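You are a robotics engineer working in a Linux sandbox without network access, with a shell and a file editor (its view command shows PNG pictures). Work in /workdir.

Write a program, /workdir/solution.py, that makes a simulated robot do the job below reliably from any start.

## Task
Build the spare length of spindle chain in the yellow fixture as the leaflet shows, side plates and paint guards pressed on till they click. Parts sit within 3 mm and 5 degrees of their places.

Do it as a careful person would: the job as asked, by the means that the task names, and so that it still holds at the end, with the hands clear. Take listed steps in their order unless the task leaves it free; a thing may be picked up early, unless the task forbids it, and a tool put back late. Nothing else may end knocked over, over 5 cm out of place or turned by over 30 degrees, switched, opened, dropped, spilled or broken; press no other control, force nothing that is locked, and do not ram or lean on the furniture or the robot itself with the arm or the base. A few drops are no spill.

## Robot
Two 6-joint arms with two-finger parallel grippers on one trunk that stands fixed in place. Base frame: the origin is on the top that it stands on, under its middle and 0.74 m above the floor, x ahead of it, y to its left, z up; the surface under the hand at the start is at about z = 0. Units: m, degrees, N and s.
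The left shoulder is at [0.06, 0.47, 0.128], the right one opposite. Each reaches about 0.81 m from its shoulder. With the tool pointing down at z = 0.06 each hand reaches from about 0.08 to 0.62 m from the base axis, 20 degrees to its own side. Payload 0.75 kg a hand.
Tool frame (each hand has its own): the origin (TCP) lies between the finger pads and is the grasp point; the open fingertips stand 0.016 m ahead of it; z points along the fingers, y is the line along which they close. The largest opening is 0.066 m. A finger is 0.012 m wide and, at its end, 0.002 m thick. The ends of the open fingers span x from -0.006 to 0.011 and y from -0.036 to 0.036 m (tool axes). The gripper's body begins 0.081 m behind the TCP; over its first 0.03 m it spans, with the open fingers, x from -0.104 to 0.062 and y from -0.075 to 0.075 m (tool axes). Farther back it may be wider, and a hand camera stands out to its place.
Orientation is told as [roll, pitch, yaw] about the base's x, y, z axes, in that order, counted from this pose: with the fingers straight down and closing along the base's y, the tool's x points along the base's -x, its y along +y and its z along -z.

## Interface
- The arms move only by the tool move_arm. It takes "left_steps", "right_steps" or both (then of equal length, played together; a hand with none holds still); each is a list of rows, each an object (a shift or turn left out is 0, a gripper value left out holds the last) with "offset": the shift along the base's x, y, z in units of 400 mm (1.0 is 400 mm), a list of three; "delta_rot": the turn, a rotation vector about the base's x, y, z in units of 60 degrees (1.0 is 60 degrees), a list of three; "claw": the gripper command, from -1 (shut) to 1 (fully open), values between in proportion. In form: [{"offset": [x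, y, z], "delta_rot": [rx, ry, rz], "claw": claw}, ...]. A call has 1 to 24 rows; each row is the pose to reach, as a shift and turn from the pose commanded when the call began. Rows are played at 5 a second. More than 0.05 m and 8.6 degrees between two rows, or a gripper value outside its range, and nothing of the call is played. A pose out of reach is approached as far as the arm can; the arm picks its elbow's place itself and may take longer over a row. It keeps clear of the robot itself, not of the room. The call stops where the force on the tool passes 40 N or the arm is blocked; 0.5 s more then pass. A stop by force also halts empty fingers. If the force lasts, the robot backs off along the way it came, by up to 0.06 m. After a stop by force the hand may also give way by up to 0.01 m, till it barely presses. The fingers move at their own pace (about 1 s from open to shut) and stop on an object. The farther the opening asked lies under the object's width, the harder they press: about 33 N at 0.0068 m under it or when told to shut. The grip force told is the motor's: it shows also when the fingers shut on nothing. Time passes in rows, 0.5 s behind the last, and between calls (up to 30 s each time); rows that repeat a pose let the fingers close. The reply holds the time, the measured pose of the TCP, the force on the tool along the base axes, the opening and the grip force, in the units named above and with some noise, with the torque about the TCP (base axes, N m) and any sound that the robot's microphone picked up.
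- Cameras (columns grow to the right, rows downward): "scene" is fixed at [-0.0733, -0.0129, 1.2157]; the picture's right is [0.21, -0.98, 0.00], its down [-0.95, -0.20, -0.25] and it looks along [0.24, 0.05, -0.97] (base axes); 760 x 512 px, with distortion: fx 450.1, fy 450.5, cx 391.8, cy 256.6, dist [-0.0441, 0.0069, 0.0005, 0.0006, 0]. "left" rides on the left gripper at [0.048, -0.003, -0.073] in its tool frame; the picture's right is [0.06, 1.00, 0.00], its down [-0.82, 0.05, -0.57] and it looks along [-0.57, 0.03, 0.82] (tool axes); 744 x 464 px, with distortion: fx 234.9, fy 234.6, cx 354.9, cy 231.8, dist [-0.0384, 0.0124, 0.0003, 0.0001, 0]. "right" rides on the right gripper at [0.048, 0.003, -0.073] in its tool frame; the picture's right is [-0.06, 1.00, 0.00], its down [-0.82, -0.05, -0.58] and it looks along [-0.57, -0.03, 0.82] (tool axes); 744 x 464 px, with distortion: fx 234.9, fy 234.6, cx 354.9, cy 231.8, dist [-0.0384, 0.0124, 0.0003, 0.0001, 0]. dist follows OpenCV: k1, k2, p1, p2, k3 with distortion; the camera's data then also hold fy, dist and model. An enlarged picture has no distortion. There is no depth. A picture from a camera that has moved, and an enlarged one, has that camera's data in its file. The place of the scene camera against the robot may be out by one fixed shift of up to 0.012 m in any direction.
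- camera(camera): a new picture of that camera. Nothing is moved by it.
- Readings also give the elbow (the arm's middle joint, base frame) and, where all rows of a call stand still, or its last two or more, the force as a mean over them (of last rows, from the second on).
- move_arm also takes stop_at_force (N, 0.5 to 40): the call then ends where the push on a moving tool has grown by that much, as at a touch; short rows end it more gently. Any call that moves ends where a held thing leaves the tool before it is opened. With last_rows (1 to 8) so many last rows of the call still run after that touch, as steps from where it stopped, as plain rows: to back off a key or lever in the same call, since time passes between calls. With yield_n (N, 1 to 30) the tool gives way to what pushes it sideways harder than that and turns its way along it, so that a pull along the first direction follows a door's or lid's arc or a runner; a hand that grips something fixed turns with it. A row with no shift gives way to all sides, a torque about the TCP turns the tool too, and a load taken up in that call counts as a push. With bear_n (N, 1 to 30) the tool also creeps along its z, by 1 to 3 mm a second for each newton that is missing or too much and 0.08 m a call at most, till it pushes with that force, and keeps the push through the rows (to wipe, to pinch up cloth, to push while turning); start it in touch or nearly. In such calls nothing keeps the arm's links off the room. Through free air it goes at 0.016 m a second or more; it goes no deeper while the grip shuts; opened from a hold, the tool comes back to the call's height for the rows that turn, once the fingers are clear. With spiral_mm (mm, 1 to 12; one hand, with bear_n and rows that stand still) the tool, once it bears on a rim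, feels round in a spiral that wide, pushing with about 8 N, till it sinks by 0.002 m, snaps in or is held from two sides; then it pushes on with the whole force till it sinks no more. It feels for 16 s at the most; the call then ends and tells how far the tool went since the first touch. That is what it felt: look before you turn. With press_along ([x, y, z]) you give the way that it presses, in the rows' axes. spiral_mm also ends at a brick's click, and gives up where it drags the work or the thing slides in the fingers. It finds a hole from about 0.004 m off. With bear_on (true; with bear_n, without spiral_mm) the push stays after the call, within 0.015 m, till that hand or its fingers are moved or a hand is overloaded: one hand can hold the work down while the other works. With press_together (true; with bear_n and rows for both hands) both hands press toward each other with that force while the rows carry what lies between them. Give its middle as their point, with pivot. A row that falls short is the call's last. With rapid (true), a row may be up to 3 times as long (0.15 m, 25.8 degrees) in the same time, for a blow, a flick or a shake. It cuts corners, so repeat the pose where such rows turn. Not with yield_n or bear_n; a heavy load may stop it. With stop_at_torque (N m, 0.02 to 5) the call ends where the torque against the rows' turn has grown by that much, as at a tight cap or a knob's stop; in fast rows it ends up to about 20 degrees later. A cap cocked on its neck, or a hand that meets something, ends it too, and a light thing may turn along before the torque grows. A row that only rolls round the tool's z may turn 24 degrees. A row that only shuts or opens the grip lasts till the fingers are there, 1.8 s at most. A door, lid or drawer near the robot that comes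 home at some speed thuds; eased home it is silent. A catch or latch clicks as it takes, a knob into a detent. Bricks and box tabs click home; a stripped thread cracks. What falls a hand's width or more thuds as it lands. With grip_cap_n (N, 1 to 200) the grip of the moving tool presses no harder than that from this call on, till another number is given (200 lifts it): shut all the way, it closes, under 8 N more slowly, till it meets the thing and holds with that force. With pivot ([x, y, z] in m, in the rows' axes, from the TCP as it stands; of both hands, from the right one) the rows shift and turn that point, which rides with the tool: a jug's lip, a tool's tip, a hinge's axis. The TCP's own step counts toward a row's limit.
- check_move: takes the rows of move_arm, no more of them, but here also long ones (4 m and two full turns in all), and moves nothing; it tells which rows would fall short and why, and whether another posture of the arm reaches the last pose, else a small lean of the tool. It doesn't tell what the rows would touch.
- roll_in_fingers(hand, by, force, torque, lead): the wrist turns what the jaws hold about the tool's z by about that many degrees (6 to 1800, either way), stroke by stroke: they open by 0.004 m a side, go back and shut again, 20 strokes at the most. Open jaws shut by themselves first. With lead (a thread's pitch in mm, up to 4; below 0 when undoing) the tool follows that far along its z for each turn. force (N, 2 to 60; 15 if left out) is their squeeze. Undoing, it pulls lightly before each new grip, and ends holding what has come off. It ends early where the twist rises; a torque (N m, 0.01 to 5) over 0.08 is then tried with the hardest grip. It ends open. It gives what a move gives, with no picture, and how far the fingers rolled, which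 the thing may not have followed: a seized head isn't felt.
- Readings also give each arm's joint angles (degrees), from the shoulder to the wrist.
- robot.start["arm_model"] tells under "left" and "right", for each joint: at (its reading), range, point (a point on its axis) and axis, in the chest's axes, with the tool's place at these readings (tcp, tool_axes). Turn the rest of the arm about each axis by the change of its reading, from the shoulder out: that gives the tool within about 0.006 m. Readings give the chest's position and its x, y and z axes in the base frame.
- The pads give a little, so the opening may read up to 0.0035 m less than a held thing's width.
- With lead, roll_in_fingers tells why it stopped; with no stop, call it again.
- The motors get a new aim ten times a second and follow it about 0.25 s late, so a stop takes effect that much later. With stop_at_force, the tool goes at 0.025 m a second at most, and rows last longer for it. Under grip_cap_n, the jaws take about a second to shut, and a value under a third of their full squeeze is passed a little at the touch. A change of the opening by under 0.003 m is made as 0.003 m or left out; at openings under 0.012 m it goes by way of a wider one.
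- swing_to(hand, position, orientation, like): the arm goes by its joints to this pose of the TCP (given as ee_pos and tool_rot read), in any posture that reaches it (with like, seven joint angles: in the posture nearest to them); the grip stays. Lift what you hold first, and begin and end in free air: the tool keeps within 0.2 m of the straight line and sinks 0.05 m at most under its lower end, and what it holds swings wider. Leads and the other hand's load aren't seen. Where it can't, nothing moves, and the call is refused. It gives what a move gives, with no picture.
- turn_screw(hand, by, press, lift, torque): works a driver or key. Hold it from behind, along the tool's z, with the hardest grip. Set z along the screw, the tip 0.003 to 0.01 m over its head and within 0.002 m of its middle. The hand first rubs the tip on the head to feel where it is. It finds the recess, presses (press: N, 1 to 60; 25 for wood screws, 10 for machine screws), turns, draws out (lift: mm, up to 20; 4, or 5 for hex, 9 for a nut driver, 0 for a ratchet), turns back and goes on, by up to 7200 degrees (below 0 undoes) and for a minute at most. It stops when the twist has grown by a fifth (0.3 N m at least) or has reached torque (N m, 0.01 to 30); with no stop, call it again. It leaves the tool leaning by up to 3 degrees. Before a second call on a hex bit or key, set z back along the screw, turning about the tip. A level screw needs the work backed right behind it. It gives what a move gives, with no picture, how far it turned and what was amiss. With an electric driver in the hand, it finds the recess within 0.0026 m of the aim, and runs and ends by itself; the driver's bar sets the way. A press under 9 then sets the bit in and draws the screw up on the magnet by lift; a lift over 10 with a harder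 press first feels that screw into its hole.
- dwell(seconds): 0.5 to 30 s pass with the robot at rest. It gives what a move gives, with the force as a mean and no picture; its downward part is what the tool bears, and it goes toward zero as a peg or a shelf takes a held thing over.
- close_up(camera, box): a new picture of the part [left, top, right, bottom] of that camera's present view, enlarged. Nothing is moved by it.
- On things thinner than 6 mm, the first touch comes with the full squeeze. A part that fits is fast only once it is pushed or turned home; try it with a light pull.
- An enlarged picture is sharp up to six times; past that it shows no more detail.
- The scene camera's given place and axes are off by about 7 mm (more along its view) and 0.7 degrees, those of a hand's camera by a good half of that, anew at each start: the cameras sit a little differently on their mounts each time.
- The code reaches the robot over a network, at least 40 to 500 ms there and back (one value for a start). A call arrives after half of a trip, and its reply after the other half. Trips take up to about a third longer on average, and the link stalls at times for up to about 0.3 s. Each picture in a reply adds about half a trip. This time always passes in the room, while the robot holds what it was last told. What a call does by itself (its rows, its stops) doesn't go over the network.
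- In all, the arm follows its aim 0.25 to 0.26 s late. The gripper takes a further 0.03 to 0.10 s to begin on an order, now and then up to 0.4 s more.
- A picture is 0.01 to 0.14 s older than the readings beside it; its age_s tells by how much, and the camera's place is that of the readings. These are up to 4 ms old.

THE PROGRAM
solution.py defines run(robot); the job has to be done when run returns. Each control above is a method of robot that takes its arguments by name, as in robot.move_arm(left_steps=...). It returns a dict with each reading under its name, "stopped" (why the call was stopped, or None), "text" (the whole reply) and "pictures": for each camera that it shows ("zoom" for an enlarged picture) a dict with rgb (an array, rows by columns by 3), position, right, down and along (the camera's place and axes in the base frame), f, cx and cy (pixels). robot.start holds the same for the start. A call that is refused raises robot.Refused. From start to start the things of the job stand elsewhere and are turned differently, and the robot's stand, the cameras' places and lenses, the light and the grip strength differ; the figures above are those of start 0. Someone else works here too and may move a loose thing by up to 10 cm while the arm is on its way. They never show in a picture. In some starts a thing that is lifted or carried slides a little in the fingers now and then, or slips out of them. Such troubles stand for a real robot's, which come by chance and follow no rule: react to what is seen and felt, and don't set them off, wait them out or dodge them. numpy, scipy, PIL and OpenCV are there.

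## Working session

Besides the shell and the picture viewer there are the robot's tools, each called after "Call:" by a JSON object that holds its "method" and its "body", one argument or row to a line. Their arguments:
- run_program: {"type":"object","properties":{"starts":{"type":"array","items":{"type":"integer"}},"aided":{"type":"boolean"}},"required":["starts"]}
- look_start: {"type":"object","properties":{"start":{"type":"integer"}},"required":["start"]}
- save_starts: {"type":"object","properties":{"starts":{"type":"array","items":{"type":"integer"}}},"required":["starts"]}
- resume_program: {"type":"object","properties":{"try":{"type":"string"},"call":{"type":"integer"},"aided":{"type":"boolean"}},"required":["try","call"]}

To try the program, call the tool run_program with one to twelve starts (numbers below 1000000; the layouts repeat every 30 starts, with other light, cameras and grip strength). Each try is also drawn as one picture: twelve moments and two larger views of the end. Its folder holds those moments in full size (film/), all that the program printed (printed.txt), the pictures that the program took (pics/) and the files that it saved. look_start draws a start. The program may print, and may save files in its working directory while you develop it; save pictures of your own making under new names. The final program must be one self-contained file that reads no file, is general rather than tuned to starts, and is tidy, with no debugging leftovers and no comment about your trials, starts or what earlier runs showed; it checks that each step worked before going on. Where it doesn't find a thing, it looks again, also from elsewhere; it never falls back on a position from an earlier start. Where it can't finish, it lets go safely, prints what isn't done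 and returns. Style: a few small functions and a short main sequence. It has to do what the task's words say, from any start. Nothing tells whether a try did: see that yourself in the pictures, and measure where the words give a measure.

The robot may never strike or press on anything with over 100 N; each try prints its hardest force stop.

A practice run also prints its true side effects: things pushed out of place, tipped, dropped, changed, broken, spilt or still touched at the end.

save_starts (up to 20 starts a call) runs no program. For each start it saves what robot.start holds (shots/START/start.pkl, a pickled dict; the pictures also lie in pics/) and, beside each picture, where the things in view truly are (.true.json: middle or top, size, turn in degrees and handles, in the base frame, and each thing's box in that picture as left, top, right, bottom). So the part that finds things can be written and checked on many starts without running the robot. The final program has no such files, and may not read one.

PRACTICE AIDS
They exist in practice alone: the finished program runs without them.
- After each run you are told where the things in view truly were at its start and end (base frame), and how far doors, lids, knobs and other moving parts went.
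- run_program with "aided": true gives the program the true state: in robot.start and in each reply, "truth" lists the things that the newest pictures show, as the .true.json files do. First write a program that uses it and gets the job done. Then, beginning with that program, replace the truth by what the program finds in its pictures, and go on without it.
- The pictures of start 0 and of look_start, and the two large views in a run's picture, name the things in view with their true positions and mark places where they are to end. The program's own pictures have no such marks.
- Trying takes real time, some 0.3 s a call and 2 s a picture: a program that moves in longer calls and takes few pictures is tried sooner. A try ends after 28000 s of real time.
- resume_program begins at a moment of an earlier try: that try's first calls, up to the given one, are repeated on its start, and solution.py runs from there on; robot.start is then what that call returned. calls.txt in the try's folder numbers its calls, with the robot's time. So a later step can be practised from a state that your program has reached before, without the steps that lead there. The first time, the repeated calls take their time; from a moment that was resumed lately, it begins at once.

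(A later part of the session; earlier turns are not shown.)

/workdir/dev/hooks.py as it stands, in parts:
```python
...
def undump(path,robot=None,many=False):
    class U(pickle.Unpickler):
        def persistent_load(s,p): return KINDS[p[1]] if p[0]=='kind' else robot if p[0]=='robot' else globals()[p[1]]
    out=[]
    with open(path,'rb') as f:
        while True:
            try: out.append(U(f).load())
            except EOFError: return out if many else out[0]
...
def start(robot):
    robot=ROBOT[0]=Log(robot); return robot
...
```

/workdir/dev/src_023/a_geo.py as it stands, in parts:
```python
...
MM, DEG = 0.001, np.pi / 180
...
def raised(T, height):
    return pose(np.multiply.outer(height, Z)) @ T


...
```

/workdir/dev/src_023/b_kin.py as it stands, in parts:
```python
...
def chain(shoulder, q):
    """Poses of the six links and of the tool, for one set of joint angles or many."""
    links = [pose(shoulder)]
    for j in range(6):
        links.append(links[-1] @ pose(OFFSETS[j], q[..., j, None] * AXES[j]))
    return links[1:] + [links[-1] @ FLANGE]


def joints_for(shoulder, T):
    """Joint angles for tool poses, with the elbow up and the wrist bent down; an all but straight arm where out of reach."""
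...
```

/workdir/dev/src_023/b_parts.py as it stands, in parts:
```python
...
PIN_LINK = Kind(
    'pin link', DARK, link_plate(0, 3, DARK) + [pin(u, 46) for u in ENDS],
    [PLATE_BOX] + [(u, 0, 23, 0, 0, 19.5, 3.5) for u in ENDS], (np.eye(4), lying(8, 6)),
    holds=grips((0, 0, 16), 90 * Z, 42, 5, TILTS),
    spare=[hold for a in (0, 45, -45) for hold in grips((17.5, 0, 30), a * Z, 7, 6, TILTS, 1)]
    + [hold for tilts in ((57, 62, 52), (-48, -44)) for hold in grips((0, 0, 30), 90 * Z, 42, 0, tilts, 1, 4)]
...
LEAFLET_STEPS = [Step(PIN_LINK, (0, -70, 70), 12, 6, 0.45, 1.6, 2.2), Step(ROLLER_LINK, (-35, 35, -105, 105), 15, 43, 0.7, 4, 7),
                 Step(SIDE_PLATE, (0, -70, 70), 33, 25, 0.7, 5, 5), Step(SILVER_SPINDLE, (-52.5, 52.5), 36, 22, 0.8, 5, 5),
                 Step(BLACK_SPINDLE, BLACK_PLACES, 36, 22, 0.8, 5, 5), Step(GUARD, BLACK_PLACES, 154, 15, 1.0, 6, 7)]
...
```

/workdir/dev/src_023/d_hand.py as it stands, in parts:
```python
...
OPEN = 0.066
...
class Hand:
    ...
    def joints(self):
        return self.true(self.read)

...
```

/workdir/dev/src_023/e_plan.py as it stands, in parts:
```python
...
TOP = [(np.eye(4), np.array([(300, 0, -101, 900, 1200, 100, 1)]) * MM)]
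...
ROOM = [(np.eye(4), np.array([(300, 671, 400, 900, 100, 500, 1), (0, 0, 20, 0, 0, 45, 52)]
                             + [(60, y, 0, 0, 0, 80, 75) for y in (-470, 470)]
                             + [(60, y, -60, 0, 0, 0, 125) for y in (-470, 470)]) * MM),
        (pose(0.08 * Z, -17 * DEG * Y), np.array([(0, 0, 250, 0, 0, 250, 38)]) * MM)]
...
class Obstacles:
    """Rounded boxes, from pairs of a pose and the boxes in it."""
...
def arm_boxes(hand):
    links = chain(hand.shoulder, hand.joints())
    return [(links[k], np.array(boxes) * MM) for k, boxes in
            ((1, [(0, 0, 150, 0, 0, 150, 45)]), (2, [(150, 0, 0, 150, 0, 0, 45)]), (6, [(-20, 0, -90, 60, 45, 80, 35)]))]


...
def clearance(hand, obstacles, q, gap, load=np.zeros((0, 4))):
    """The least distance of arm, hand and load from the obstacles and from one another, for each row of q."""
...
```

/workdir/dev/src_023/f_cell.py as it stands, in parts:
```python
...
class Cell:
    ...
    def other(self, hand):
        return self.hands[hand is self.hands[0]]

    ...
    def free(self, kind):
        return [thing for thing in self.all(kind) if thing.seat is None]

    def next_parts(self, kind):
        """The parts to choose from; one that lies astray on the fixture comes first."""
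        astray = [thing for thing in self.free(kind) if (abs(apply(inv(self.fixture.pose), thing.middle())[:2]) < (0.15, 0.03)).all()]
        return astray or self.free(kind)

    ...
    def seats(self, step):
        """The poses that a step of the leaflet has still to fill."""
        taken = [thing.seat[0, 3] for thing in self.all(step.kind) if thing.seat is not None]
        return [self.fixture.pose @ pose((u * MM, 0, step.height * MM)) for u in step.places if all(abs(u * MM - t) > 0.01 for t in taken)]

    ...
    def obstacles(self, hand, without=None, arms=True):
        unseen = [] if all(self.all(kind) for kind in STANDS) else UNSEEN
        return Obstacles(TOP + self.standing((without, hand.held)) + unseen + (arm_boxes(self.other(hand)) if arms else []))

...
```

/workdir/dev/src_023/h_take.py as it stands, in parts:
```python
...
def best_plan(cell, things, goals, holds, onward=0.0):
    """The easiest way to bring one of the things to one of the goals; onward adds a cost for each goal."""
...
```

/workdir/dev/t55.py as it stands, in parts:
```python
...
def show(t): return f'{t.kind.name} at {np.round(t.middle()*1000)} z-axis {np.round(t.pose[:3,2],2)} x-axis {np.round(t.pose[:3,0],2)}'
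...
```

Call:
{"method": "run_program", "body": {
  "starts": [60,63,64,65,68,71,72,77,49,75,69,74],
  "aided": true
}}

```text
start 60: the program ran to its end; ended at 1119 s after 662 calls; force stops 0; side effects: none; picture: runs/023_start60/film.png
truly, at the start (base frame, m): pin link middle [0.056, 0.164, 0.023], turned -39.0 degrees; pin link middle [0.365, 0.145, 0.023], turned -176.0 degrees; pin link middle [0.122, 0.191, 0.023], turned -75.0 degrees; roller link middle [0.33, 0.03, 0.009], turned -71.0 degrees; roller link middle [0.318, 0.327, 0.009], turned -17.0 degrees; roller link middle [0.339, 0.222, 0.009], turned -78.0 degrees; roller link middle [0.541, -0.021, 0.009], turned -106.0 degrees; black spindle middle [0.444, 0.11, 0.077], turned 88.0 degrees; silver spindle middle [0.437, -0.09, 0.089], turned 88.0 degrees; black spindle middle [0.443, 0.06, 0.077], turned 88.0 degrees; black spindle middle [0.441, 0.01, 0.077], turned 88.0 degrees; silver spindle middle [0.436, -0.14, 0.089], turned 88.0 degrees; black spindle middle [0.439, -0.04, 0.077], turned 88.0 degrees; side plate middle [0.23, -0.137, 0.022], turned -77.0 degrees; side plate middle [0.274, -0.127, 0.022], turned -77.0 degrees; side plate middle [0.319, -0.117, 0.022], turned -77.0 degrees
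truly, at the end (base frame, m): pin link middle [0.258, 0.09, 0.035], turned 91.0 degrees; pin link middle [0.258, 0.02, 0.035], turned -90.0 degrees; pin link middle [0.258, 0.16, 0.035], turned -90.0 degrees; roller link middle [0.258, 0.195, 0.024], turned -90.0 degrees; roller link middle [0.258, 0.055, 0.024], turned -90.0 degrees; roller link middle [0.258, 0.125, 0.024], turned -90.0 degrees; roller link middle [0.258, -0.015, 0.024], turned -90.0 degrees; black spindle middle [0.258, 0.178, 0.103], turned 15.0 degrees; silver spindle middle [0.259, 0.143, 0.115], turned 25.0 degrees; black spindle middle [0.258, 0.072, 0.103], turned 119.0 degrees; black spindle middle [0.257, 0.107, 0.103], turned 134.0 degrees; silver spindle middle [0.258, 0.038, 0.115], turned 88.0 degrees; black spindle middle [0.258, 0.002, 0.103], turned 135.0 degrees; side plate middle [0.258, 0.02, 0.035], turned -90.0 degrees; side plate middle [0.258, 0.16, 0.035], turned 90.0 degrees; side plate middle [0.258, 0.09, 0.035], turned -89.0 degrees
The chain is built.

start 63: the program ran to its end; ended at 1035 s after 640 calls; force stops 0; side effects: none; picture: runs/023_start63/film.png
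truly, at the start (base frame, m): pin link middle [0.161, 0.027, 0.023], turned -29.0 degrees; pin link middle [0.45, 0.156, 0.023], turned 9.0 degrees; pin link middle [0.435, 0.212, 0.023], turned 95.0 degrees; roller link middle [0.091, 0.164, 0.009], turned 2.0 degrees; roller link middle [0.261, 0.235, 0.009], turned -36.0 degrees; roller link middle [0.343, 0.068, 0.009], turned -88.0 degrees; roller link middle [0.188, 0.239, 0.009], turned -92.0 degrees; black spindle middle [0.447, 0.047, 0.077], turned 81.0 degrees; silver spindle middle [0.416, -0.151, 0.089], turned 81.0 degrees; black spindle middle [0.439, -0.003, 0.077], turned 81.0 degrees; black spindle middle [0.431, -0.052, 0.077], turned 81.0 degrees; silver spindle middle [0.408, -0.2, 0.089], turned 81.0 degrees; black spindle middle [0.424, -0.102, 0.077], turned 81.0 degrees; side plate middle [0.163, -0.175, 0.022], turned -104.0 degrees; side plate middle [0.208, -0.186, 0.022], turned -104.0 degrees; side plate middle [0.253, -0.197, 0.022], turned -104.0 degrees
truly, at the end (base frame, m): pin link middle [0.258, 0.11, 0.035], turned 90.0 degrees; pin link middle [0.258, -0.03, 0.035], turned 89.0 degrees; pin link middle [0.258, 0.04, 0.035], turned -90.0 degrees; roller link middle [0.258, 0.005, 0.024], turned -90.0 degrees; roller link middle [0.258, 0.076, 0.024], turned -91.0 degrees; roller link middle [0.258, 0.146, 0.024], turned -90.0 degrees; roller link middle [0.258, -0.066, 0.024], turned 90.0 degrees; black spindle middle [0.258, 0.128, 0.103], turned 12.0 degrees; silver spindle middle [0.258, 0.093, 0.115], turned 47.0 degrees; black spindle middle [0.257, 0.023, 0.103], turned 119.0 degrees; black spindle middle [0.258, 0.058, 0.103], turned 101.0 degrees; silver spindle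 middle [0.258, -0.013, 0.115], turned 157.0 degrees; black spindle middle [0.257, -0.048, 0.103], turned 90.0 degrees; side plate middle [0.258, 0.04, 0.035], turned 90.0 degrees; side plate middle [0.258, -0.03, 0.035], turned -90.0 degrees; side plate middle [0.258, 0.11, 0.035], turned 90.0 degrees
The chain is built.

start 64: the program ran to its end; ended at 988 s after 628 calls; force stops 0; side effects: none; picture: runs/023_start64/film.png
truly, at the start (base frame, m): pin link middle [0.234, 0.278, 0.023], turned -112.0 degrees; pin link middle [0.202, -0.064, 0.023], turned -34.0 degrees; pin link middle [0.167, 0.304, 0.023], turned -171.0 degrees; roller link middle [0.249, 0.194, 0.009], turned 125.0 degrees; roller link middle [0.159, 0.01, 0.009], turned 112.0 degrees; roller link middle [0.143, 0.134, 0.009], turned -168.0 degrees; roller link middle [0.34, 0.016, 0.009], turned 36.0 degrees; black spindle middle [0.413, -0.017, 0.077], turned 91.0 degrees; silver spindle middle [0.417, -0.217, 0.089], turned 91.0 degrees; black spindle middle [0.414, -0.067, 0.077], turned 91.0 degrees; black spindle middle [0.415, -0.117, 0.077], turned 91.0 degrees; silver spindle middle [0.418, -0.267, 0.089], turned 91.0 degrees; black spindle middle [0.416, -0.167, 0.077], turned 91.0 degrees; side plate middle [0.101, -0.225, 0.022], turned -99.0 degrees; side plate middle [0.146, -0.232, 0.022], turned -99.0 degrees; side plate middle [0.192, -0.239, 0.022], turned -99.0 degrees
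truly, at the end (base frame, m): pin link middle [0.258, 0.06, 0.035], turned -90.0 degrees; pin link middle [0.258, -0.08, 0.035], turned -89.0 degrees; pin link middle [0.258, -0.01, 0.035], turned 89.0 degrees; roller link middle [0.259, -0.115, 0.024], turned -91.0 degrees; roller link middle [0.258, 0.096, 0.024], turned 91.0 degrees; roller link middle [0.258, 0.025, 0.024], turned 89.0 degrees; roller link middle [0.258, -0.045, 0.024], turned 90.0 degrees; black spindle middle [0.259, 0.078, 0.103], turned 19.0 degrees; silver spindle middle [0.259, 0.043, 0.115], turned 58.0 degrees; black spindle middle [0.258, -0.027, 0.103], turned 68.0 degrees; black spindle middle [0.258, 0.007, 0.103], turned 115.0 degrees; silver spindle middle [0.258, -0.062, 0.115], turned 61.0 degrees; black spindle middle [0.259, -0.098, 0.103], turned 129.0 degrees; side plate middle [0.258, -0.01, 0.035], turned -91.0 degrees; side plate middle [0.258, 0.06, 0.035], turned 90.0 degrees; side plate middle [0.258, -0.08, 0.035], turned -89.0 degrees
The chain is built.

start 65: the program ran to its end; ended at 1004 s after 622 calls; force stops 0; side effects: none; picture: runs/023_start65/film.png
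truly, at the start (base frame, m): pin link middle [0.134, 0.234, 0.023], turned -129.0 degrees; pin link middle [0.418, 0.066, 0.023], turned -28.0 degrees; pin link middle [0.34, -0.143, 0.023], turned 61.0 degrees; roller link middle [0.33, 0.017, 0.009], turned 71.0 degrees; roller link middle [0.22, 0.312, 0.009], turned -113.0 degrees; roller link middle [0.29, 0.349, 0.009], turned 46.0 degrees; roller link middle [0.338, 0.271, 0.009], turned 94.0 degrees; black spindle middle [0.443, -0.032, 0.077], turned 87.0 degrees; silver spindle middle [0.432, -0.232, 0.089], turned 87.0 degrees; black spindle middle [0.44, -0.082, 0.077], turned 87.0 degrees; black spindle middle [0.437, -0.132, 0.077], turned 87.0 degrees; silver spindle middle [0.429, -0.282, 0.089], turned 87.0 degrees; black spindle middle [0.434, -0.182, 0.077], turned 87.0 degrees; side plate middle [0.251, -0.248, 0.022], turned -89.0 degrees; side plate middle [0.297, -0.247, 0.022], turned -89.0 degrees; side plate middle [0.343, -0.245, 0.022], turned -89.0 degrees
truly, at the end (base frame, m): pin link middle [0.258, -0.009, 0.035], turned 91.0 degrees; pin link middle [0.258, 0.06, 0.035], turned -90.0 degrees; pin link middle [0.258, -0.08, 0.035], turned -92.0 degrees; roller link middle [0.258, 0.025, 0.024], turned -90.0 degrees; roller link middle [0.258, -0.115, 0.024], turned 90.0 degrees; roller link middle [0.258, -0.045, 0.024], turned 91.0 degrees; roller link middle [0.258, 0.096, 0.024], turned 90.0 degrees; black spindle middle [0.258, 0.077, 0.103], turned 16.0 degrees; silver spindle middle [0.258, 0.043, 0.115], turned 60.0 degrees; black spindle middle [0.258, -0.027, 0.103], turned 50.0 degrees; black spindle middle [0.257, 0.008, 0.103], turned 103.0 degrees; silver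 spindle middle [0.259, -0.062, 0.115], turned 43.0 degrees; black spindle middle [0.257, -0.097, 0.103], turned 178.0 degrees; side plate middle [0.258, -0.009, 0.035], turned -89.0 degrees; side plate middle [0.258, -0.08, 0.035], turned -92.0 degrees; side plate middle [0.258, 0.06, 0.035], turned 90.0 degrees
The chain is built.

start 68: the program ran to its end; ended at 1250 s after 692 calls; force stops 0; side effects: none; picture: runs/023_start68/film.png
truly, at the start (base frame, m): pin link middle [0.379, 0.262, 0.023], turned -41.0 degrees; pin link middle [0.115, 0.213, 0.023], turned -40.0 degrees; pin link middle [0.138, 0.013, 0.023], turned -171.0 degrees; roller link middle [0.311, -0.048, 0.009], turned 86.0 degrees; roller link middle [0.141, -0.039, 0.009], turned -140.0 degrees; roller link middle [0.261, 0.229, 0.009], turned 84.0 degrees; roller link middle [0.437, 0.068, 0.009], turned -80.0 degrees; black spindle middle [0.407, -0.045, 0.077], turned 99.0 degrees; silver spindle middle [0.44, -0.242, 0.089], turned 99.0 degrees; black spindle middle [0.415, -0.094, 0.077], turned 99.0 degrees; black spindle middle [0.424, -0.143, 0.077], turned 99.0 degrees; silver spindle middle [0.448, -0.291, 0.089], turned 99.0 degrees; black spindle middle [0.432, -0.192, 0.077], turned 99.0 degrees; side plate middle [0.228, -0.266, 0.022], turned -87.0 degrees; side plate middle [0.274, -0.264, 0.022], turned -87.0 degrees; side plate middle [0.32, -0.261, 0.022], turned -87.0 degrees
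truly, at the end (base frame, m): pin link middle [0.258, -0.01, 0.035], turned 90.0 degrees; pin link middle [0.258, -0.08, 0.035], turned -90.0 degrees; pin link middle [0.258, 0.06, 0.035], turned -91.0 degrees; roller link middle [0.258, -0.045, 0.024], turned 91.0 degrees; roller link middle [0.258, -0.115, 0.024], turned -91.0 degrees; roller link middle [0.258, 0.096, 0.024], turned 89.0 degrees; roller link middle [0.258, 0.025, 0.024], turned -90.0 degrees; black spindle middle [0.258, 0.078, 0.103], turned 32.0 degrees; silver spindle middle [0.259, -0.062, 0.115], turned 160.0 degrees; black spindle middle [0.258, -0.027, 0.103], turned 17.0 degrees; black spindle middle [0.257, 0.008, 0.103], turned 131.0 degrees; silver spindle middle [0.258, 0.042, 0.115], turned -165.0 degrees; black spindle middle [0.258, -0.097, 0.103], turned -155.0 degrees; side plate middle [0.258, 0.06, 0.035], turned 89.0 degrees; side plate middle [0.258, -0.01, 0.035], turned -90.0 degrees; side plate middle [0.258, -0.08, 0.035], turned -91.0 degrees
Trying again: the right arm stopped: stopped in row 10 (right hand): the held thing left the tool; the commanded pose is now the measured one
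The chain is built.

start 71: the program ran to its end; ended at 1720 s after 912 calls; force stops 0; side effects: none; picture: runs/023_start71/film.png
truly, at the start (base frame, m): pin link middle [0.14, -0.01, 0.023], turned 133.0 degrees; pin link middle [0.446, 0.265, 0.023], turned -120.0 degrees; pin link middle [0.401, 0.167, 0.023], turned -2.0 degrees; roller link middle [0.364, 0.083, 0.009], turned 2.0 degrees; roller link middle [0.431, 0.101, 0.009], turned 136.0 degrees; roller link middle [0.217, 0.25, 0.009], turned 50.0 degrees; roller link middle [0.22, 0.169, 0.009], turned 85.0 degrees; black spindle middle [0.439, 0.035, 0.077], turned 89.0 degrees; silver spindle middle [0.434, -0.165, 0.089], turned 89.0 degrees; black spindle middle [0.438, -0.015, 0.077], turned 89.0 degrees; black spindle middle [0.436, -0.065, 0.077], turned 89.0 degrees; silver spindle middle [0.433, -0.215, 0.089], turned 89.0 degrees; black spindle middle [0.435, -0.115, 0.077], turned 89.0 degrees; side plate middle [0.167, -0.26, 0.022], turned -90.0 degrees; side plate middle [0.213, -0.259, 0.022], turned -90.0 degrees; side plate middle [0.259, -0.259, 0.022], turned -90.0 degrees
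truly, at the end (base frame, m): pin link middle [0.258, -0.08, 0.035], turned 90.0 degrees; pin link middle [0.258, -0.01, 0.035], turned -89.0 degrees; pin link middle [0.258, 0.06, 0.035], turned 90.0 degrees; roller link middle [0.258, 0.025, 0.024], turned -89.0 degrees; roller link middle [0.258, -0.045, 0.024], turned 89.0 degrees; roller link middle [0.258, -0.115, 0.024], turned -91.0 degrees; roller link middle [0.258, 0.096, 0.024], turned 89.0 degrees; black spindle middle [0.258, 0.077, 0.103], turned 14.0 degrees; silver spindle middle [0.258, 0.042, 0.115], turned 66.0 degrees; black spindle middle [0.259, -0.027, 0.103], turned 39.0 degrees; black spindle middle [0.258, 0.008, 0.103], turned 61.0 degrees; silver spindle middle [0.258, -0.062, 0.115], turned 143.0 degrees; black spindle middle [0.259, -0.098, 0.103], turned 144.0 degrees; side plate middle [0.258, 0.06, 0.035], turned 90.0 degrees; side plate middle [0.258, -0.01, 0.035], turned -89.0 degrees; side plate middle [0.258, -0.08, 0.035], turned -90.0 degrees
Trying again: the left arm stopped: stopped in row 10 (left hand): the held thing left the tool; the commanded pose is now the measured one
Trying again: the left arm stopped: stopped in row 16 (left hand): the held thing left the tool; the commanded pose is now the measured one
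Trying again: a roller link is not to be found
Trying again: a roller link is not to be found
Trying again: a roller link is not to be found
Trying again: a roller link is not where it was
Trying again: a paint guard does not sit in its place
The chain is built.

start 72: the program ran to its end; ended at 1098 s after 636 calls; force stops 0; side effects: none; picture: runs/023_start72/film.png
truly, at the start (base frame, m): pin link middle [0.341, 0.071, 0.023], turned -130.0 degrees; pin link middle [0.136, 0.163, 0.023], turned 2.0 degrees; pin link middle [0.185, 0.113, 0.023], turned 50.0 degrees; roller link middle [0.269, 0.234, 0.009], turned 179.0 degrees; roller link middle [0.301, 0.318, 0.009], turned 85.0 degrees; roller link middle [0.297, 0.178, 0.009], turned -47.0 degrees; roller link middle [0.358, -0.007, 0.009], turned 16.0 degrees; black spindle middle [0.425, 0.011, 0.077], turned 91.0 degrees; silver spindle middle [0.43, -0.189, 0.089], turned 91.0 degrees; black spindle middle [0.426, -0.039, 0.077], turned 91.0 degrees; black spindle middle [0.427, -0.089, 0.077], turned 91.0 degrees; silver spindle middle [0.431, -0.239, 0.089], turned 91.0 degrees; black spindle middle [0.428, -0.139, 0.077], turned 91.0 degrees; side plate middle [0.119, -0.224, 0.022], turned -96.0 degrees; side plate middle [0.165, -0.229, 0.022], turned -96.0 degrees; side plate middle [0.211, -0.233, 0.022], turned -96.0 degrees
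truly, at the end (base frame, m): pin link middle [0.258, -0.08, 0.035], turned -89.0 degrees; pin link middle [0.258, -0.01, 0.035], turned -91.0 degrees; pin link middle [0.258, 0.061, 0.035], turned 90.0 degrees; roller link middle [0.258, 0.025, 0.024], turned 89.0 degrees; roller link middle [0.258, -0.045, 0.024], turned -89.0 degrees; roller link middle [0.258, 0.096, 0.024], turned -89.0 degrees; roller link middle [0.258, -0.115, 0.024], turned -91.0 degrees; black spindle middle [0.259, 0.078, 0.103], turned 22.0 degrees; silver spindle middle [0.259, 0.043, 0.115], turned 161.0 degrees; black spindle middle [0.257, -0.028, 0.103], turned 39.0 degrees; black spindle middle [0.259, 0.007, 0.103], turned 103.0 degrees; silver spindle middle [0.259, -0.062, 0.115], turned 75.0 degrees; black spindle middle [0.259, -0.098, 0.103], turned 149.0 degrees; side plate middle [0.258, 0.061, 0.035], turned 89.0 degrees; side plate middle [0.258, -0.08, 0.035], turned -89.0 degrees; side plate middle [0.258, -0.01, 0.035], turned -91.0 degrees
The chain is built.

start 77: the program ran to its end; ended at 1241 s after 624 calls; force stops 0; side effects: none; picture: runs/023_start77/film.png
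truly, at the start (base frame, m): pin link middle [0.155, 0.172, 0.023], turned -102.0 degrees; pin link middle [0.313, -0.104, 0.023], turned 93.0 degrees; pin link middle [0.177, -0.043, 0.023], turned -174.0 degrees; roller link middle [0.428, 0.243, 0.009], turned -43.0 degrees; roller link middle [0.154, -0.139, 0.009], turned 177.0 degrees; roller link middle [0.334, 0.334, 0.009], turned -49.0 degrees; roller link middle [0.14, 0.108, 0.009], turned -40.0 degrees; black spindle middle [0.398, 0.119, 0.077], turned 97.0 degrees; silver spindle middle [0.422, -0.08, 0.089], turned 97.0 degrees; black spindle middle [0.404, 0.069, 0.077], turned 97.0 degrees; black spindle middle [0.41, 0.019, 0.077], turned 97.0 degrees; silver spindle middle [0.428, -0.129, 0.089], turned 97.0 degrees; black spindle middle [0.416, -0.03, 0.077], turned 97.0 degrees; side plate middle [0.103, -0.225, 0.022], turned -85.0 degrees; side plate middle [0.149, -0.221, 0.022], turned -85.0 degrees; side plate middle [0.195, -0.216, 0.022], turned -85.0 degrees
truly, at the end (base frame, m): pin link middle [0.258, -0.08, 0.035], turned 90.0 degrees; roller link middle [0.258, 0.095, 0.024], turned -90.0 degrees; roller link middle [0.258, -0.116, 0.024], turned -91.0 degrees; roller link middle [0.258, -0.045, 0.024], turned 89.0 degrees; roller link middle [0.258, 0.025, 0.024], turned -90.0 degrees; black spindle middle [0.258, 0.078, 0.103], turned 61.0 degrees; silver spindle middle [0.259, 0.043, 0.115], turned 94.0 degrees; black spindle middle [0.259, -0.028, 0.103], turned 91.0 degrees; black spindle middle [0.259, 0.007, 0.103], turned 149.0 degrees; silver spindle middle [0.258, -0.063, 0.115], turned 104.0 degrees; black spindle middle [0.259, -0.097, 0.103], turned 163.0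 degrees; side plate middle [0.258, 0.06, 0.035], turned 90.0 degrees; side plate middle [0.259, -0.01, 0.035], turned -89.0 degrees; side plate middle [0.258, -0.08, 0.035], turned -89.0 degrees; paint guard middle [0.259, -0.097, 0.175], turned 23.0 degrees; paint guard middle [0.259, 0.007, 0.175], turned -177.0 degrees
The chain is built.

start 49: the program ran to its end; ended at 1108 s after 693 calls; force stops 0; side effects: none; picture: runs/023_start49/film.png
truly, at the start (base frame, m): pin link middle [0.351, 0.068, 0.023], turned 171.0 degrees; pin link middle [0.31, 0.19, 0.023], turned -155.0 degrees; pin link middle [0.169, -0.05, 0.023], turned -89.0 degrees; roller link middle [0.226, 0.211, 0.009], turned -156.0 degrees; roller link middle [0.374, 0.197, 0.009], turned -100.0 degrees; roller link middle [0.28, 0.321, 0.009], turned -86.0 degrees; roller link middle [0.332, -0.061, 0.009], turned 73.0 degrees; black spindle middle [0.425, -0.039, 0.077], turned 87.0 degrees; silver spindle middle [0.414, -0.239, 0.089], turned 87.0 degrees; black spindle middle [0.422, -0.089, 0.077], turned 87.0 degrees; black spindle middle [0.419, -0.139, 0.077], turned 87.0 degrees; silver spindle middle [0.411, -0.289, 0.089], turned 87.0 degrees; black spindle middle [0.416, -0.189, 0.077], turned 87.0 degrees; side plate middle [0.17, -0.202, 0.022], turned -102.0 degrees; side plate middle [0.215, -0.211, 0.022], turned -102.0 degrees; side plate middle [0.26, -0.221, 0.022], turned -102.0 degrees
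truly, at the end (base frame, m): pin link middle [0.258, -0.009, 0.035], turned 90.0 degrees; pin link middle [0.258, 0.06, 0.035], turned -90.0 degrees; pin link middle [0.258, -0.08, 0.035], turned -90.0 degrees; roller link middle [0.258, 0.025, 0.024], turned 90.0 degrees; roller link middle [0.258, 0.096, 0.024], turned -89.0 degrees; roller link middle [0.258, -0.045, 0.024], turned 89.0 degrees; roller link middle [0.258, -0.116, 0.024], turned 91.0 degrees; black spindle middle [0.259, 0.077, 0.103], turned 16.0 degrees; silver spindle middle [0.257, -0.063, 0.115], turned 163.0 degrees; black spindle middle [0.258, -0.027, 0.103], turned 61.0 degrees; black spindle middle [0.259, 0.009, 0.103], turned 94.0 degrees; silver spindle middle [0.259, 0.043, 0.115], turned -165.0 degrees; black spindle middle [0.257, -0.098, 0.103], turned 150.0 degrees; side plate middle [0.258, 0.06, 0.035], turned 90.0 degrees; side plate middle [0.258, -0.009, 0.035], turned -90.0 degrees; side plate middle [0.258, -0.08, 0.035], turned -90.0 degrees
Trying again: a roller link is not where it was
The chain is built.

start 75: the program ran to its end; ended at 929 s after 603 calls; force stops 0; side effects: none; picture: runs/023_start75/film.png
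truly, at the start (base frame, m): pin link middle [0.434, 0.369, 0.023], turned 110.0 degrees; pin link middle [0.353, 0.06, 0.023], turned 89.0 degrees; pin link middle [0.157, 0.016, 0.023], turned 108.0 degrees; roller link middle [0.239, 0.224, 0.009], turned -170.0 degrees; roller link middle [0.151, 0.113, 0.009], turned -58.0 degrees; roller link middle [0.341, 0.207, 0.009], turned 61.0 degrees; roller link middle [0.426, 0.076, 0.009], turned 163.0 degrees; black spindle middle [0.442, 0.007, 0.077], turned 92.0 degrees; silver spindle middle [0.448, -0.193, 0.089], turned 92.0 degrees; black spindle middle [0.444, -0.043, 0.077], turned 92.0 degrees; black spindle middle [0.445, -0.093, 0.077], turned 92.0 degrees; silver spindle middle [0.449, -0.242, 0.089], turned 92.0 degrees; black spindle middle [0.447, -0.143, 0.077], turned 92.0 degrees; side plate middle [0.167, -0.232, 0.022], turned -104.0 degrees; side plate middle [0.211, -0.243, 0.022], turned -104.0 degrees; side plate middle [0.256, -0.254, 0.022], turned -104.0 degrees
truly, at the end (base frame, m): pin link middle [0.258, -0.01, 0.035], turned -89.0 degrees; pin link middle [0.258, -0.08, 0.035], turned 90.0 degrees; pin link middle [0.258, 0.06, 0.035], turned 90.0 degrees; roller link middle [0.258, -0.045, 0.024], turned -90.0 degrees; roller link middle [0.258, 0.026, 0.024], turned -90.0 degrees; roller link middle [0.258, 0.096, 0.024], turned 90.0 degrees; roller link middle [0.258, -0.115, 0.024], turned 89.0 degrees; black spindle middle [0.258, 0.077, 0.103], turned 23.0 degrees; silver spindle middle [0.258, 0.043, 0.115], turned 60.0 degrees; black spindle middle [0.259, -0.027, 0.103], turned 46.0 degrees; black spindle middle [0.258, 0.008, 0.103], turned 91.0 degrees; silver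 spindle middle [0.259, -0.062, 0.115], turned 163.0 degrees; black spindle middle [0.258, -0.097, 0.103], turned 159.0 degrees; side plate middle [0.258, 0.06, 0.035], turned 90.0 degrees; side plate middle [0.258, -0.08, 0.035], turned -91.0 degrees; side plate middle [0.258, -0.01, 0.035], turned -89.0 degrees
The chain is built.

start 69: the program ran to its end; ended at 420 s after 151 calls; force stops 0; side effects: none; picture: runs/023_start69/film.png
truly, at the start (base frame, m): pin link middle [0.07, 0.294, 0.023], turned 114.0 degrees; pin link middle [0.354, 0.259, 0.023], turned 10.0 degrees; pin link middle [0.121, 0.197, 0.023], turned 138.0 degrees; roller link middle [0.33, 0.315, 0.009], turned -30.0 degrees; roller link middle [0.363, 0.167, 0.009], turned -105.0 degrees; roller link middle [0.198, 0.387, 0.009], turned -46.0 degrees; roller link middle [0.347, 0.087, 0.009], turned 26.0 degrees; black spindle middle [0.436, 0.135, 0.077], turned 92.0 degrees; silver spindle middle [0.444, -0.064, 0.089], turned 92.0 degrees; black spindle middle [0.438, 0.086, 0.077], turned 92.0 degrees; black spindle middle [0.44, 0.036, 0.077], turned 92.0 degrees; silver spindle middle [0.446, -0.114, 0.089], turned 92.0 degrees; black spindle middle [0.442, -0.014, 0.077], turned 92.0 degrees; side plate middle [0.247, -0.14, 0.022], turned -105.0 degrees; side plate middle [0.292, -0.152, 0.022], turned -105.0 degrees; side plate middle [0.336, -0.163, 0.022], turned -105.0 degrees
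truly, at the end (base frame, m): pin link middle [0.07, 0.294, 0.023], turned 114.0 degrees; pin link middle [0.225, 0.103, 0.015], turned 90.0 degrees; pin link middle [0.258, 0.09, 0.035], turned -91.0 degrees; roller link middle [0.33, 0.315, 0.009], turned -30.0 degrees; roller link middle [0.363, 0.167, 0.009], turned -105.0 degrees; roller link middle [0.198, 0.387, 0.009], turned -46.0 degrees; roller link middle [0.347, 0.087, 0.009], turned 26.0 degrees; black spindle middle [0.436, 0.135, 0.077], turned 92.0 degrees; silver spindle middle [0.444, -0.064, 0.089], turned 92.0 degrees; black spindle middle [0.438, 0.086, 0.077], turned 92.0 degrees; black spindle middle [0.44, 0.036, 0.077], turned 92.0 degrees; silver spindle middle [0.446, -0.114, 0.089], turned 92.0 degrees; black spindle middle [0.442, -0.014, 0.077], turned 92.0 degrees; side plate middle [0.247, -0.14, 0.022], turned -105.0 degrees; side plate middle [0.292, -0.152, 0.022], turned -105.0 degrees; side plate middle [0.336, -0.163, 0.022], turned -105.0 degrees
Trying again: the left arm stopped: stopped in row 6 (left hand): the held thing left the tool; the commanded pose is now the measured one
Trying again: no clear way for the left arm
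Trying again: no clear way for the left arm
Trying again: no clear way for the left arm
Trying again: no clear way for the left arm
Trying again: no clear way for the left arm
Trying again: no clear way for the left arm
Trying again: no clear way for the left arm
Trying again: no clear way for the left arm
Trying again: no clear way for the left arm
Trying again: no clear way for the left arm
Trying again: no clear way for the left arm
Not done: 2 x pin link, 4 x roller link, 3 x side plate, 2 x silver spindle, 4 x black spindle, 4 x paint guard

start 74: the program ran to its end; ended at 1089 s after 643 calls; force stops 0; side effects: none; picture: runs/023_start74/film.png
truly, at the start (base frame, m): pin link middle [0.399, 0.132, 0.023], turned -37.0 degrees; pin link middle [0.053, 0.133, 0.023], turned 132.0 degrees; pin link middle [0.389, 0.273, 0.023], turned -170.0 degrees; roller link middle [0.127, 0.262, 0.009], turned -4.0 degrees; roller link middle [0.194, -0.139, 0.009], turned -67.0 degrees; roller link middle [0.38, 0.015, 0.009], turned 84.0 degrees; roller link middle [0.171, 0.113, 0.009], turned -90.0 degrees; black spindle middle [0.433, 0.063, 0.077], turned 92.0 degrees; silver spindle middle [0.438, -0.137, 0.089], turned 92.0 degrees; black spindle middle [0.434, 0.013, 0.077], turned 92.0 degrees; black spindle middle [0.435, -0.037, 0.077], turned 92.0 degrees; silver spindle middle [0.44, -0.187, 0.089], turned 92.0 degrees; black spindle middle [0.437, -0.087, 0.077], turned 92.0 degrees; side plate middle [0.218, -0.276, 0.022], turned -69.0 degrees; side plate middle [0.261, -0.26, 0.022], turned -69.0 degrees; side plate middle [0.304, -0.244, 0.022], turned -69.0 degrees
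truly, at the end (base frame, m): pin link middle [0.258, -0.08, 0.035], turned 90.0 degrees; pin link middle [0.259, -0.01, 0.035], turned -90.0 degrees; pin link middle [0.258, 0.06, 0.035], turned -91.0 degrees; roller link middle [0.258, 0.026, 0.024], turned 91.0 degrees; roller link middle [0.258, -0.115, 0.024], turned -91.0 degrees; roller link middle [0.258, -0.045, 0.024], turned 89.0 degrees; roller link middle [0.258, 0.096, 0.024], turned -89.0 degrees; black spindle middle [0.259, 0.078, 0.103], turned 45.0 degrees; silver spindle middle [0.258, 0.043, 0.115], turned 146.0 degrees; black spindle middle [0.259, -0.027, 0.103], turned 42.0 degrees; black spindle middle [0.259, 0.008, 0.103], turned 64.0 degrees; silver spindle middle [0.259, -0.062, 0.115], turned 134.0 degrees; black spindle middle [0.258, -0.098, 0.103], turned 158.0 degrees; side plate middle [0.258, 0.06, 0.035], turned 89.0 degrees; side plate middle [0.259, -0.01, 0.035], turned -90.0 degrees; side plate middle [0.258, -0.08, 0.035], turned -91.0 degrees
The chain is built.
```

```bash
cd /workdir; cut -c1-260 runs/023_start69/notes.txt | grep -v settle | tail -32
```

```text
122 329s   in fingers 0.46 [0.2 0.8 0.3 -0.4 -2.2 -0.3] 40.60
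122 329s   seat 0.59
122 329s measure seat=[-0.6 0.2 0.1 -0.0 -0.0 0.1] off=[-1.5 0.5 11.5 2.3 0.5 0.3]
124 334s entered off=[0.2 1.5 0.6 0.3 -0.1 -0.1] F=[1.0 0.0 6.2]
125 334s   in fingers 0.42 [0.9 -0.4 1.1 -1.8 -0.7 0.3] 40.60
125 334s   seat 0.54
125 334s measure seat=[-0.6 0.5 0.2 -0.1 -0.0 0.1] off=[-0.2 0.7 -0.6 1.1 1.7 -0.4]
128 338s   seat 0.70
128 338s PLACED pin link 0.52 off=[0.0 0.1 0.4 0.2 0.1 -0.6]
150 386s stock [('fix', 256, 88, 18, 0.0), ('rac', 438, 6, 5, 0.61), ('tra', 288, -154, 11, 0.61), ('lea', 573, 328, 134, 0.51), ('pai', 163, 130, 11, 0.91), ('pai', 201, -28, 11, 0.88), ('bla', 439, -19, 77, 0.88), ('bla', 435, 82, 77, 0.86), ('rol', 197, 384
150 386s TAKE pin link left 6 2.62 [69.8 292.2 22.9] [255.5 17.5 12.0]
151 420s TROUBLE no clear way for the left arm 
151 420s TAKE pin link left 6 2.56 [69.8 292.2 22.9] [255.5 17.5 12.0]
151 420s TROUBLE no clear way for the left arm 
151 420s TAKE pin link left 5 2.62 [69.8 292.2 22.9] [255.5 17.5 12.0]
151 420s TROUBLE no clear way for the left arm 
151 420s TAKE pin link left 6 2.52 [69.8 292.2 22.9] [255.5 17.5 12.0]
151 420s TROUBLE no clear way for the left arm 
151 420s TAKE pin link left 6 2.17 [69.8 292.2 22.9] [255.5 17.5 12.0]
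151 420s TROUBLE no clear way for the left arm 
151 420s TAKE pin link left 5 2.13 [69.8 292.2 22.9] [255.5 17.5 12.0]
151 420s TROUBLE no clear way for the left arm 
151 420s TAKE pin link left 6 2.66 [69.8 292.2 22.9] [255.5 17.5 12.0]
151 420s TROUBLE no clear way for the left arm 
151 420s TAKE pin link left 5 2.59 [69.8 292.2 22.9] [255.5 17.5 12.0]
151 420s TROUBLE no clear way for the left arm 
151 420s TAKE pin link left 6 2.03 [69.8 292.2 22.9] [255.5 17.5 12.0]
151 420s TROUBLE no clear way for the left arm 
151 420s TAKE pin link left 6 1.21 [69.8 292.2 22.9] [255.5 17.5 12.0]
151 420s TROUBLE no clear way for the left arm 
151 420s TAKE pin link left 5 1.91 [69.8 292.2 22.9] [255.5 17.5 12.0]
151 420s TROUBLE no clear way for the left arm 
```

```bash
cd /workdir && for s in 71 68 49 77; do echo == $s; grep -E "TROUBLE|RETRY|OTHER|stock" runs/023_start$s/notes.txt | cut -c1-150; done; echo; for d in runs/023_start*; do echo $d retries $(grep -c RETRY $d/notes.txt) takes $(grep -c TAKE $d/notes.txt) presses $(grep -c PRESS $d/notes.txt) stocks $(grep -c stock $d/notes.txt); done
```

```text
== 71
27 44s stock [('fix', 264, -5, 18, 0.0), ('rac', 443, -84, 5, 0.63), ('tra', 221, -257, 11, 0.48), ('lea', 576, 210, 132, 0.58), ('bla', 444, 42, 77, 
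163 295s TROUBLE the left arm stopped: stopped in row 10 (left hand): the held thing left the tool; the commanded pose is now the measured one 
188 339s stock [('fix', 263, -6, 18, 0.0), ('rac', 441, -84, 6, 0.62), ('tra', 221, -266, 10, 0.48), ('lea', 574, 208, 132, 0.62), ('bla', 442, -57, 7
220 411s TROUBLE the left arm stopped: stopped in row 16 (left hand): the held thing left the tool; the commanded pose is now the measured one 
244 451s stock [('fix', 264, -6, 18, 0.0), ('rac', 442, -85, 5, 0.65), ('tra', 220, -267, 10, 0.52), ('lea', 576, 208, 130, 0.55), ('bla', 443, -59, 7
267 512s stock [('fix', 264, -6, 18, 0.0), ('rac', 441, -85, 6, 0.64), ('tra', 221, -258, 13, 0.45), ('lea', 576, 208, 130, 0.57), ('bla', 442, -108, 
267 512s TROUBLE a roller link is not to be found 
291 587s stock [('fix', 264, -6, 18, 0.0), ('rac', 441, -85, 6, 0.63), ('tra', 221, -258, 10, 0.48), ('lea', 576, 207, 131, 0.56), ('bla', 442, -58, 7
315 653s stock [('fix', 264, -6, 18, 0.0), ('rac', 441, -85, 6, 0.62), ('tra', 221, -258, 12, 0.49), ('lea', 576, 208, 130, 0.56), ('bla', 442, -108, 
315 653s TROUBLE a roller link is not to be found 
337 724s stock [('fix', 264, -6, 18, 0.0), ('rac', 442, -84, 6, 0.64), ('tra', 220, -257, 12, 0.46), ('lea', 574, 209, 133, 0.58), ('bla', 443, -109, 
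359 783s stock [('fix', 264, -6, 18, 0.0), ('rac', 442, -84, 6, 0.64), ('tra', 221, -257, 12, 0.5), ('lea', 574, 208, 133, 0.57), ('bla', 442, -108, 7
359 783s TROUBLE a roller link is not to be found 
383 851s stock [('fix', 264, -6, 18, 0.0), ('rac', 442, -85, 5, 0.67), ('tra', 221, -257, 11, 0.53), ('lea', 576, 208, 133, 0.53), ('pai', 612, -123, 
387 877s TROUBLE a roller link is not where it was 
411 923s stock [('fix', 264, -6, 18, 0.0), ('rac', 442, -84, 5, 0.63), ('tra', 221, -259, 10, 0.48), ('lea', 575, 207, 130, 0.56), ('bla', 442, -108, 
815 1570s TROUBLE a paint guard does not sit in its place 
== 68
27 48s stock [('fix', 257, -11, 18, 0.0), ('rac', 425, -170, 4, 0.64), ('tra', 272, -267, 11, 0.51), ('lea', 575, 178, 130, 0.6), ('sid', 227, -266, 2
493 880s RETRY
503 895s RETRY
513 910s RETRY
558 985s TROUBLE the right arm stopped: stopped in row 10 (right hand): the held thing left the tool; the commanded pose is now the measured one 
583 1034s stock [('fix', 258, -10, 18, 0.0), ('rac', 428, -171, 5, 0.73), ('tra', 270, -268, 10, 0.52), ('lea', 577, 180, 132, 0.69), ('pai', 325, -13
== 49
27 45s stock [('fix', 253, -8, 18, 0.0), ('rac', 413, -162, 5, 0.64), ('tra', 211, -211, 11, 0.61), ('lea', 566, 103, 133, 0.58), ('bla', 420, -36, 78
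121 205s TROUBLE a roller link is not where it was 
143 246s stock [('fix', 253, -9, 18, 0.0), ('rac', 413, -170, 5, 0.6), ('tra', 211, -211, 11, 0.69), ('lea', 565, 102, 133, 0.58), ('pai', 149, 182, 1
302 504s RETRY
484 790s RETRY
493 800s RETRY
502 811s RETRY
== 77
27 53s stock [('fix', 261, -10, 18, 0.0), ('rac', 415, -6, 6, 0.66), ('tra', 150, -220, 10, 0.63), ('lea', 568, 202, 132, 0.55), ('bla', 407, 69, 78, 

runs/023_start49 retries 4 takes 24 presses 7 stocks 2
runs/023_start60 retries 1 takes 24 presses 7 stocks 1
runs/023_start63 retries 3 takes 23 presses 7 stocks 1
runs/023_start64 retries 3 takes 21 presses 7 stocks 1
runs/023_start65 retries 3 takes 21 presses 7 stocks 1
runs/023_start68 retries 3 takes 23 presses 7 stocks 2
runs/023_start69 retries 1 takes 13 presses 0 stocks 4
runs/023_start71 retries 0 takes 26 presses 7 stocks 10
runs/023_start72 retries 0 takes 24 presses 7 stocks 1
runs/023_start74 retries 3 takes 22 presses 7 stocks 1
runs/023_start75 retries 1 takes 21 presses 7 stocks 1
runs/023_start77 retries 0 takes 22 presses 7 stocks 1
```

```bash
cd /workdir && cut -c1-200 runs/023_start69/notes.txt | grep -v settle | head -42 | grep -vE "in fingers|  seat|moved"; cat dev/t53.py; ls runs/023_start69/*.pkl
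```

```text
5 7s fingertips left 0.70 [-6.0 3.4 4.4]
19 35s fingertips right 0.61 [5.5 3.8 -3.3]
27 51s stock [('fix', 255, 88, 18, 0.0), ('rac', 438, 8, 5, 0.65), ('tra', 287, -154, 13, 0.56), ('lea', 573, 332, 132, 0.77), ('bla', 434, 83, 77, 0.87), ('bla', 432, 133, 78, 0.83), ('bla', 438, -16
27 51s TAKE pin link left 0 0.75 [352.1 255.5 22.8] [255.5 88.1 12.0]
30 81s spot pin link 0.63 step=[-0.9 -0.5 0.6 -0.4 0.1 1.0]
33 84s spot pin link 0.63 step=[-0.1 0.0 -0.3 0.1 0.0 0.0]
35 88s gripped 40.60 miss=[0.1 0.2 1.0 -0.0 0.1 -0.2] F=[0.4 -0.5 9.2]
36 90s lifted 40.60
38 94s locate 0.79 step=[-1.5 1.2 0.8]
39 94s measure seat=[-0.4 -0.3 -0.1 -0.0 0.0 0.0] off=[-1.4 0.4 43.7 4.3 -0.3 -0.1]
41 97s measure seat=[-0.3 0.3 0.0 -0.0 -0.0 0.0] off=[-0.0 1.1 12.1 0.4 -0.6 -0.2]
42 99s TROUBLE the left arm stopped: stopped in row 6 (left hand): the held thing left the tool; the commanded pose is now the measured one 
67 150s stock [('fix', 256, 88, 18, 0.0), ('rac', 438, 8, 6, 0.63), ('tra', 288, -154, 12, 0.55), ('lea', 573, 331, 133, 0.68), ('pai', 164, 130, 10, 0.9), ('bla', 439, -17, 78, 0.86), ('pai', 137, -8
89 222s stock [('fix', 256, 88, 18, 0.0), ('rac', 438, 7, 6, 0.61), ('tra', 288, -154, 14, 0.57), ('lea', 573, 331, 133, 0.67), ('pai', 163, 130, 11, 0.9), ('pai', 137, -87, 11, 0.85), ('bla', 434, 13
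89 222s TAKE pin link left 0 0.98 [120.2 194.7 23.4] [255.9 87.6 12.0]
92 260s spot pin link 0.57 step=[2.4 0.2 -0.6 -0.1 0.2 0.9]
95 264s spot pin link 0.64 step=[0.0 -0.3 -0.4 0.0 0.0 0.2]
97 268s gripped 40.60 miss=[0.7 -0.3 1.7 -0.1 0.1 -0.0] F=[-0.8 -1.9 4.6]
98 270s lifted 40.60
100 274s locate 0.77 step=[0.2 0.6 0.3]
101 274s measure seat=[-0.2 -0.0 -0.0 -0.0 0.0 -0.0] off=[-1.1 1.7 44.8 -0.4 -0.0 -0.3]
103 278s measure seat=[-0.4 -0.0 0.0 -0.0 -0.0 0.0] off=[-0.1 0.3 12.0 0.5 0.1 0.1]
113 303s entered off=[0.7 1.6 6.1 0.1 -0.5 -0.0] F=[-0.7 1.1 13.6]
114 320s SPIRAL off=[-7.1 -0.8 2.2 0.6 -1.4 -0.2] F=[2.3 -0.3 7.0]
115 320s measure seat=[-0.6 0.3 0.0 -0.1 -0.0 0.1] off=[-7.3 2.1 0.2 4.6 -0.3 0.4]
115 320s RETRY
119 326s locate 0.78 step=[0.2 0.5 0.1]
import sys; sys.path.insert(0,'/workdir/dev')
from u import *
d=sys.argv[1]; a,b=map(int,sys.argv[2:4])
for n,name,kw,r,_ in readlog(d):
    if a<=n<=b and name in('move_arm','swing_to'):
        s='right' if 'right_steps' in kw or kw.get('hand')=='right' else 'left'
        print(n,name,len(kw.get(s+'_steps',[])),r[s+'_ee_pos'],r[s+'_tool_rot'],r[s+'_joint angles'],'|',r['text'].split('\n')[0][:int(sys.argv[4]) if len(sys.argv)>4 else 100])
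runs/023_start69/cell0.pkl
runs/023_start69/cell128.pkl
runs/023_start69/cell151.pkl
runs/023_start69/cell27.pkl
runs/023_start69/cell42.pkl
runs/023_start69/log.pkl
runs/023_start69/survey150.pkl
runs/023_start69/survey27.pkl
runs/023_start69/survey67.pkl
runs/023_start69/survey89.pkl
runs/023_start69/views.pkl
```

```bash
cd /workdir && grep stock runs/023_start69/notes.txt | grep -oE "^[0-9]+|\('pin'[^)]*\)" | tr '\n' ' '; echo; grep stock runs/023_start71/notes.txt | grep -oE "^[0-9]+|\('rol'[^)]*\)" | tr '\n' ' '; echo; cat > /tmp/t.py <<'E'
import sys; sys.path.insert(0,'/workdir/dev')
from t55 import *
from sol import *
cell=undump('/workdir/runs/023_start69/cell151.pkl'); cell.doubt=0
step=LEAFLET_STEPS[0]
plan=best_plan(cell,cell.next_parts(PIN_LINK),cell.seats(step),PIN_LINK.holds); h=plan.hand
goal=joints_for(h.shoulder,raised(plan.start@plan.hold.tool,.045)); print(h.joints()/DEG,goal/DEG)
ob=cell.obstacles(h); q=np.linspace(h.joints(),goal,12)
print(clearance(h,ob,q,OPEN)*1000); print(clearance(h,ob,q,plan.hold.opening)*1000)
print(clearance(h,cell.obstacles(h,plan.thing),q,OPEN)*1000)
E
python3 /tmp/t.py
```

```text
27 ('pin', 352, 256, 23, 0.64) ('pin', 120, 195, 23, 0.63) ('pin', 69, 293, 23, 0.52) 67 ('pin', 120, 195, 23, 0.72) ('pin', 70, 292, 23, 0.65) 89 ('pin', 120, 195, 23, 0.74) ('pin', 71, 292, 23, 0.66) 150 ('pin', 70, 292, 23, 0.74) ('pin', 221, 101, 15, 0.5) 
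27 ('rol', 368, 89, 9, 0.75) ('rol', 434, 108, 9, 0.71) ('rol', 224, 173, 9, 0.7) ('rol', 220, 254, 9, 0.7) 188 ('rol', 434, 108, 9, 0.79) ('rol', 258, 236, 8, 0.58) 244 267 291 315 337 359 383 ('rol', 55, 39, 9, 0.38) 411 ('rol', 59, 39, 8, 0.43) 
[-19.7  -17.31  11.91  -0.12  95.38 -19.65] [-111.93   -9.92   49.61   21.49   74.02   34.23]
[31.91 21.57 12.96  6.2   1.33 -1.63 -2.75 -2.14  0.06  3.64  8.39 14.05]
[31.91 21.57 12.96  6.2   1.33 -1.63 -2.75 -2.14  0.06  3.64  8.39 11.21]
[31.91 21.57 12.96  6.2   1.33 -1.63 -2.75 -2.14  0.06  3.64  8.39 14.05]
```

```bash
cd /workdir && cat >> /tmp/t.py <<'E'
for name,g in [('TOP',TOP)]+[('ROOM%d'%i,[(T,b[None])]) for i,(T,b) in enumerate((T,b) for T,B in ROOM for b in B)]+[(t.kind.name,[(t.pose,t.kind.boxes)]) for t in cell.things]+[('other',arm_boxes(cell.other(h)))]:
    c=clearance(h,Obstacles(g),q,OPEN)*1000
    if c.min()<20: print(name,c)
print(chain(h.shoulder,q)[-1][:,:3,3].T*1000)
for t in cell.free(PIN_LINK): print(show(t))
E
python3 /tmp/t.py | tail -n +5
```

```text
ROOM0 [31.91 21.57 12.96  6.2   1.33 -1.63 -2.75 -2.14  0.06  3.64  8.39 14.05]
pin link [32.82 34.42 36.   37.55 39.07 40.57 42.04 43.49 44.91 36.11 19.54 16.26]
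[[310.99 295.97 276.84 254.39 229.5  203.12 176.22 149.72 124.49 101.28  80.7   63.21]
 [379.67 351.35 326.23 304.97 288.05 275.76 268.16 265.09 266.23 271.09 279.04 289.36]
 [260.46 239.63 219.25 199.42 180.22 161.74 144.05 127.22 111.3   96.34  82.37  69.42]]
pin link at [ 70. 292.  23.] z-axis [-0. -0.  1.] x-axis [-0.4   0.92  0.  ]
pin link at [221. 101.  15.] z-axis [-0.86 -0.   -0.51] x-axis [-0.   -1.    0.01]
```

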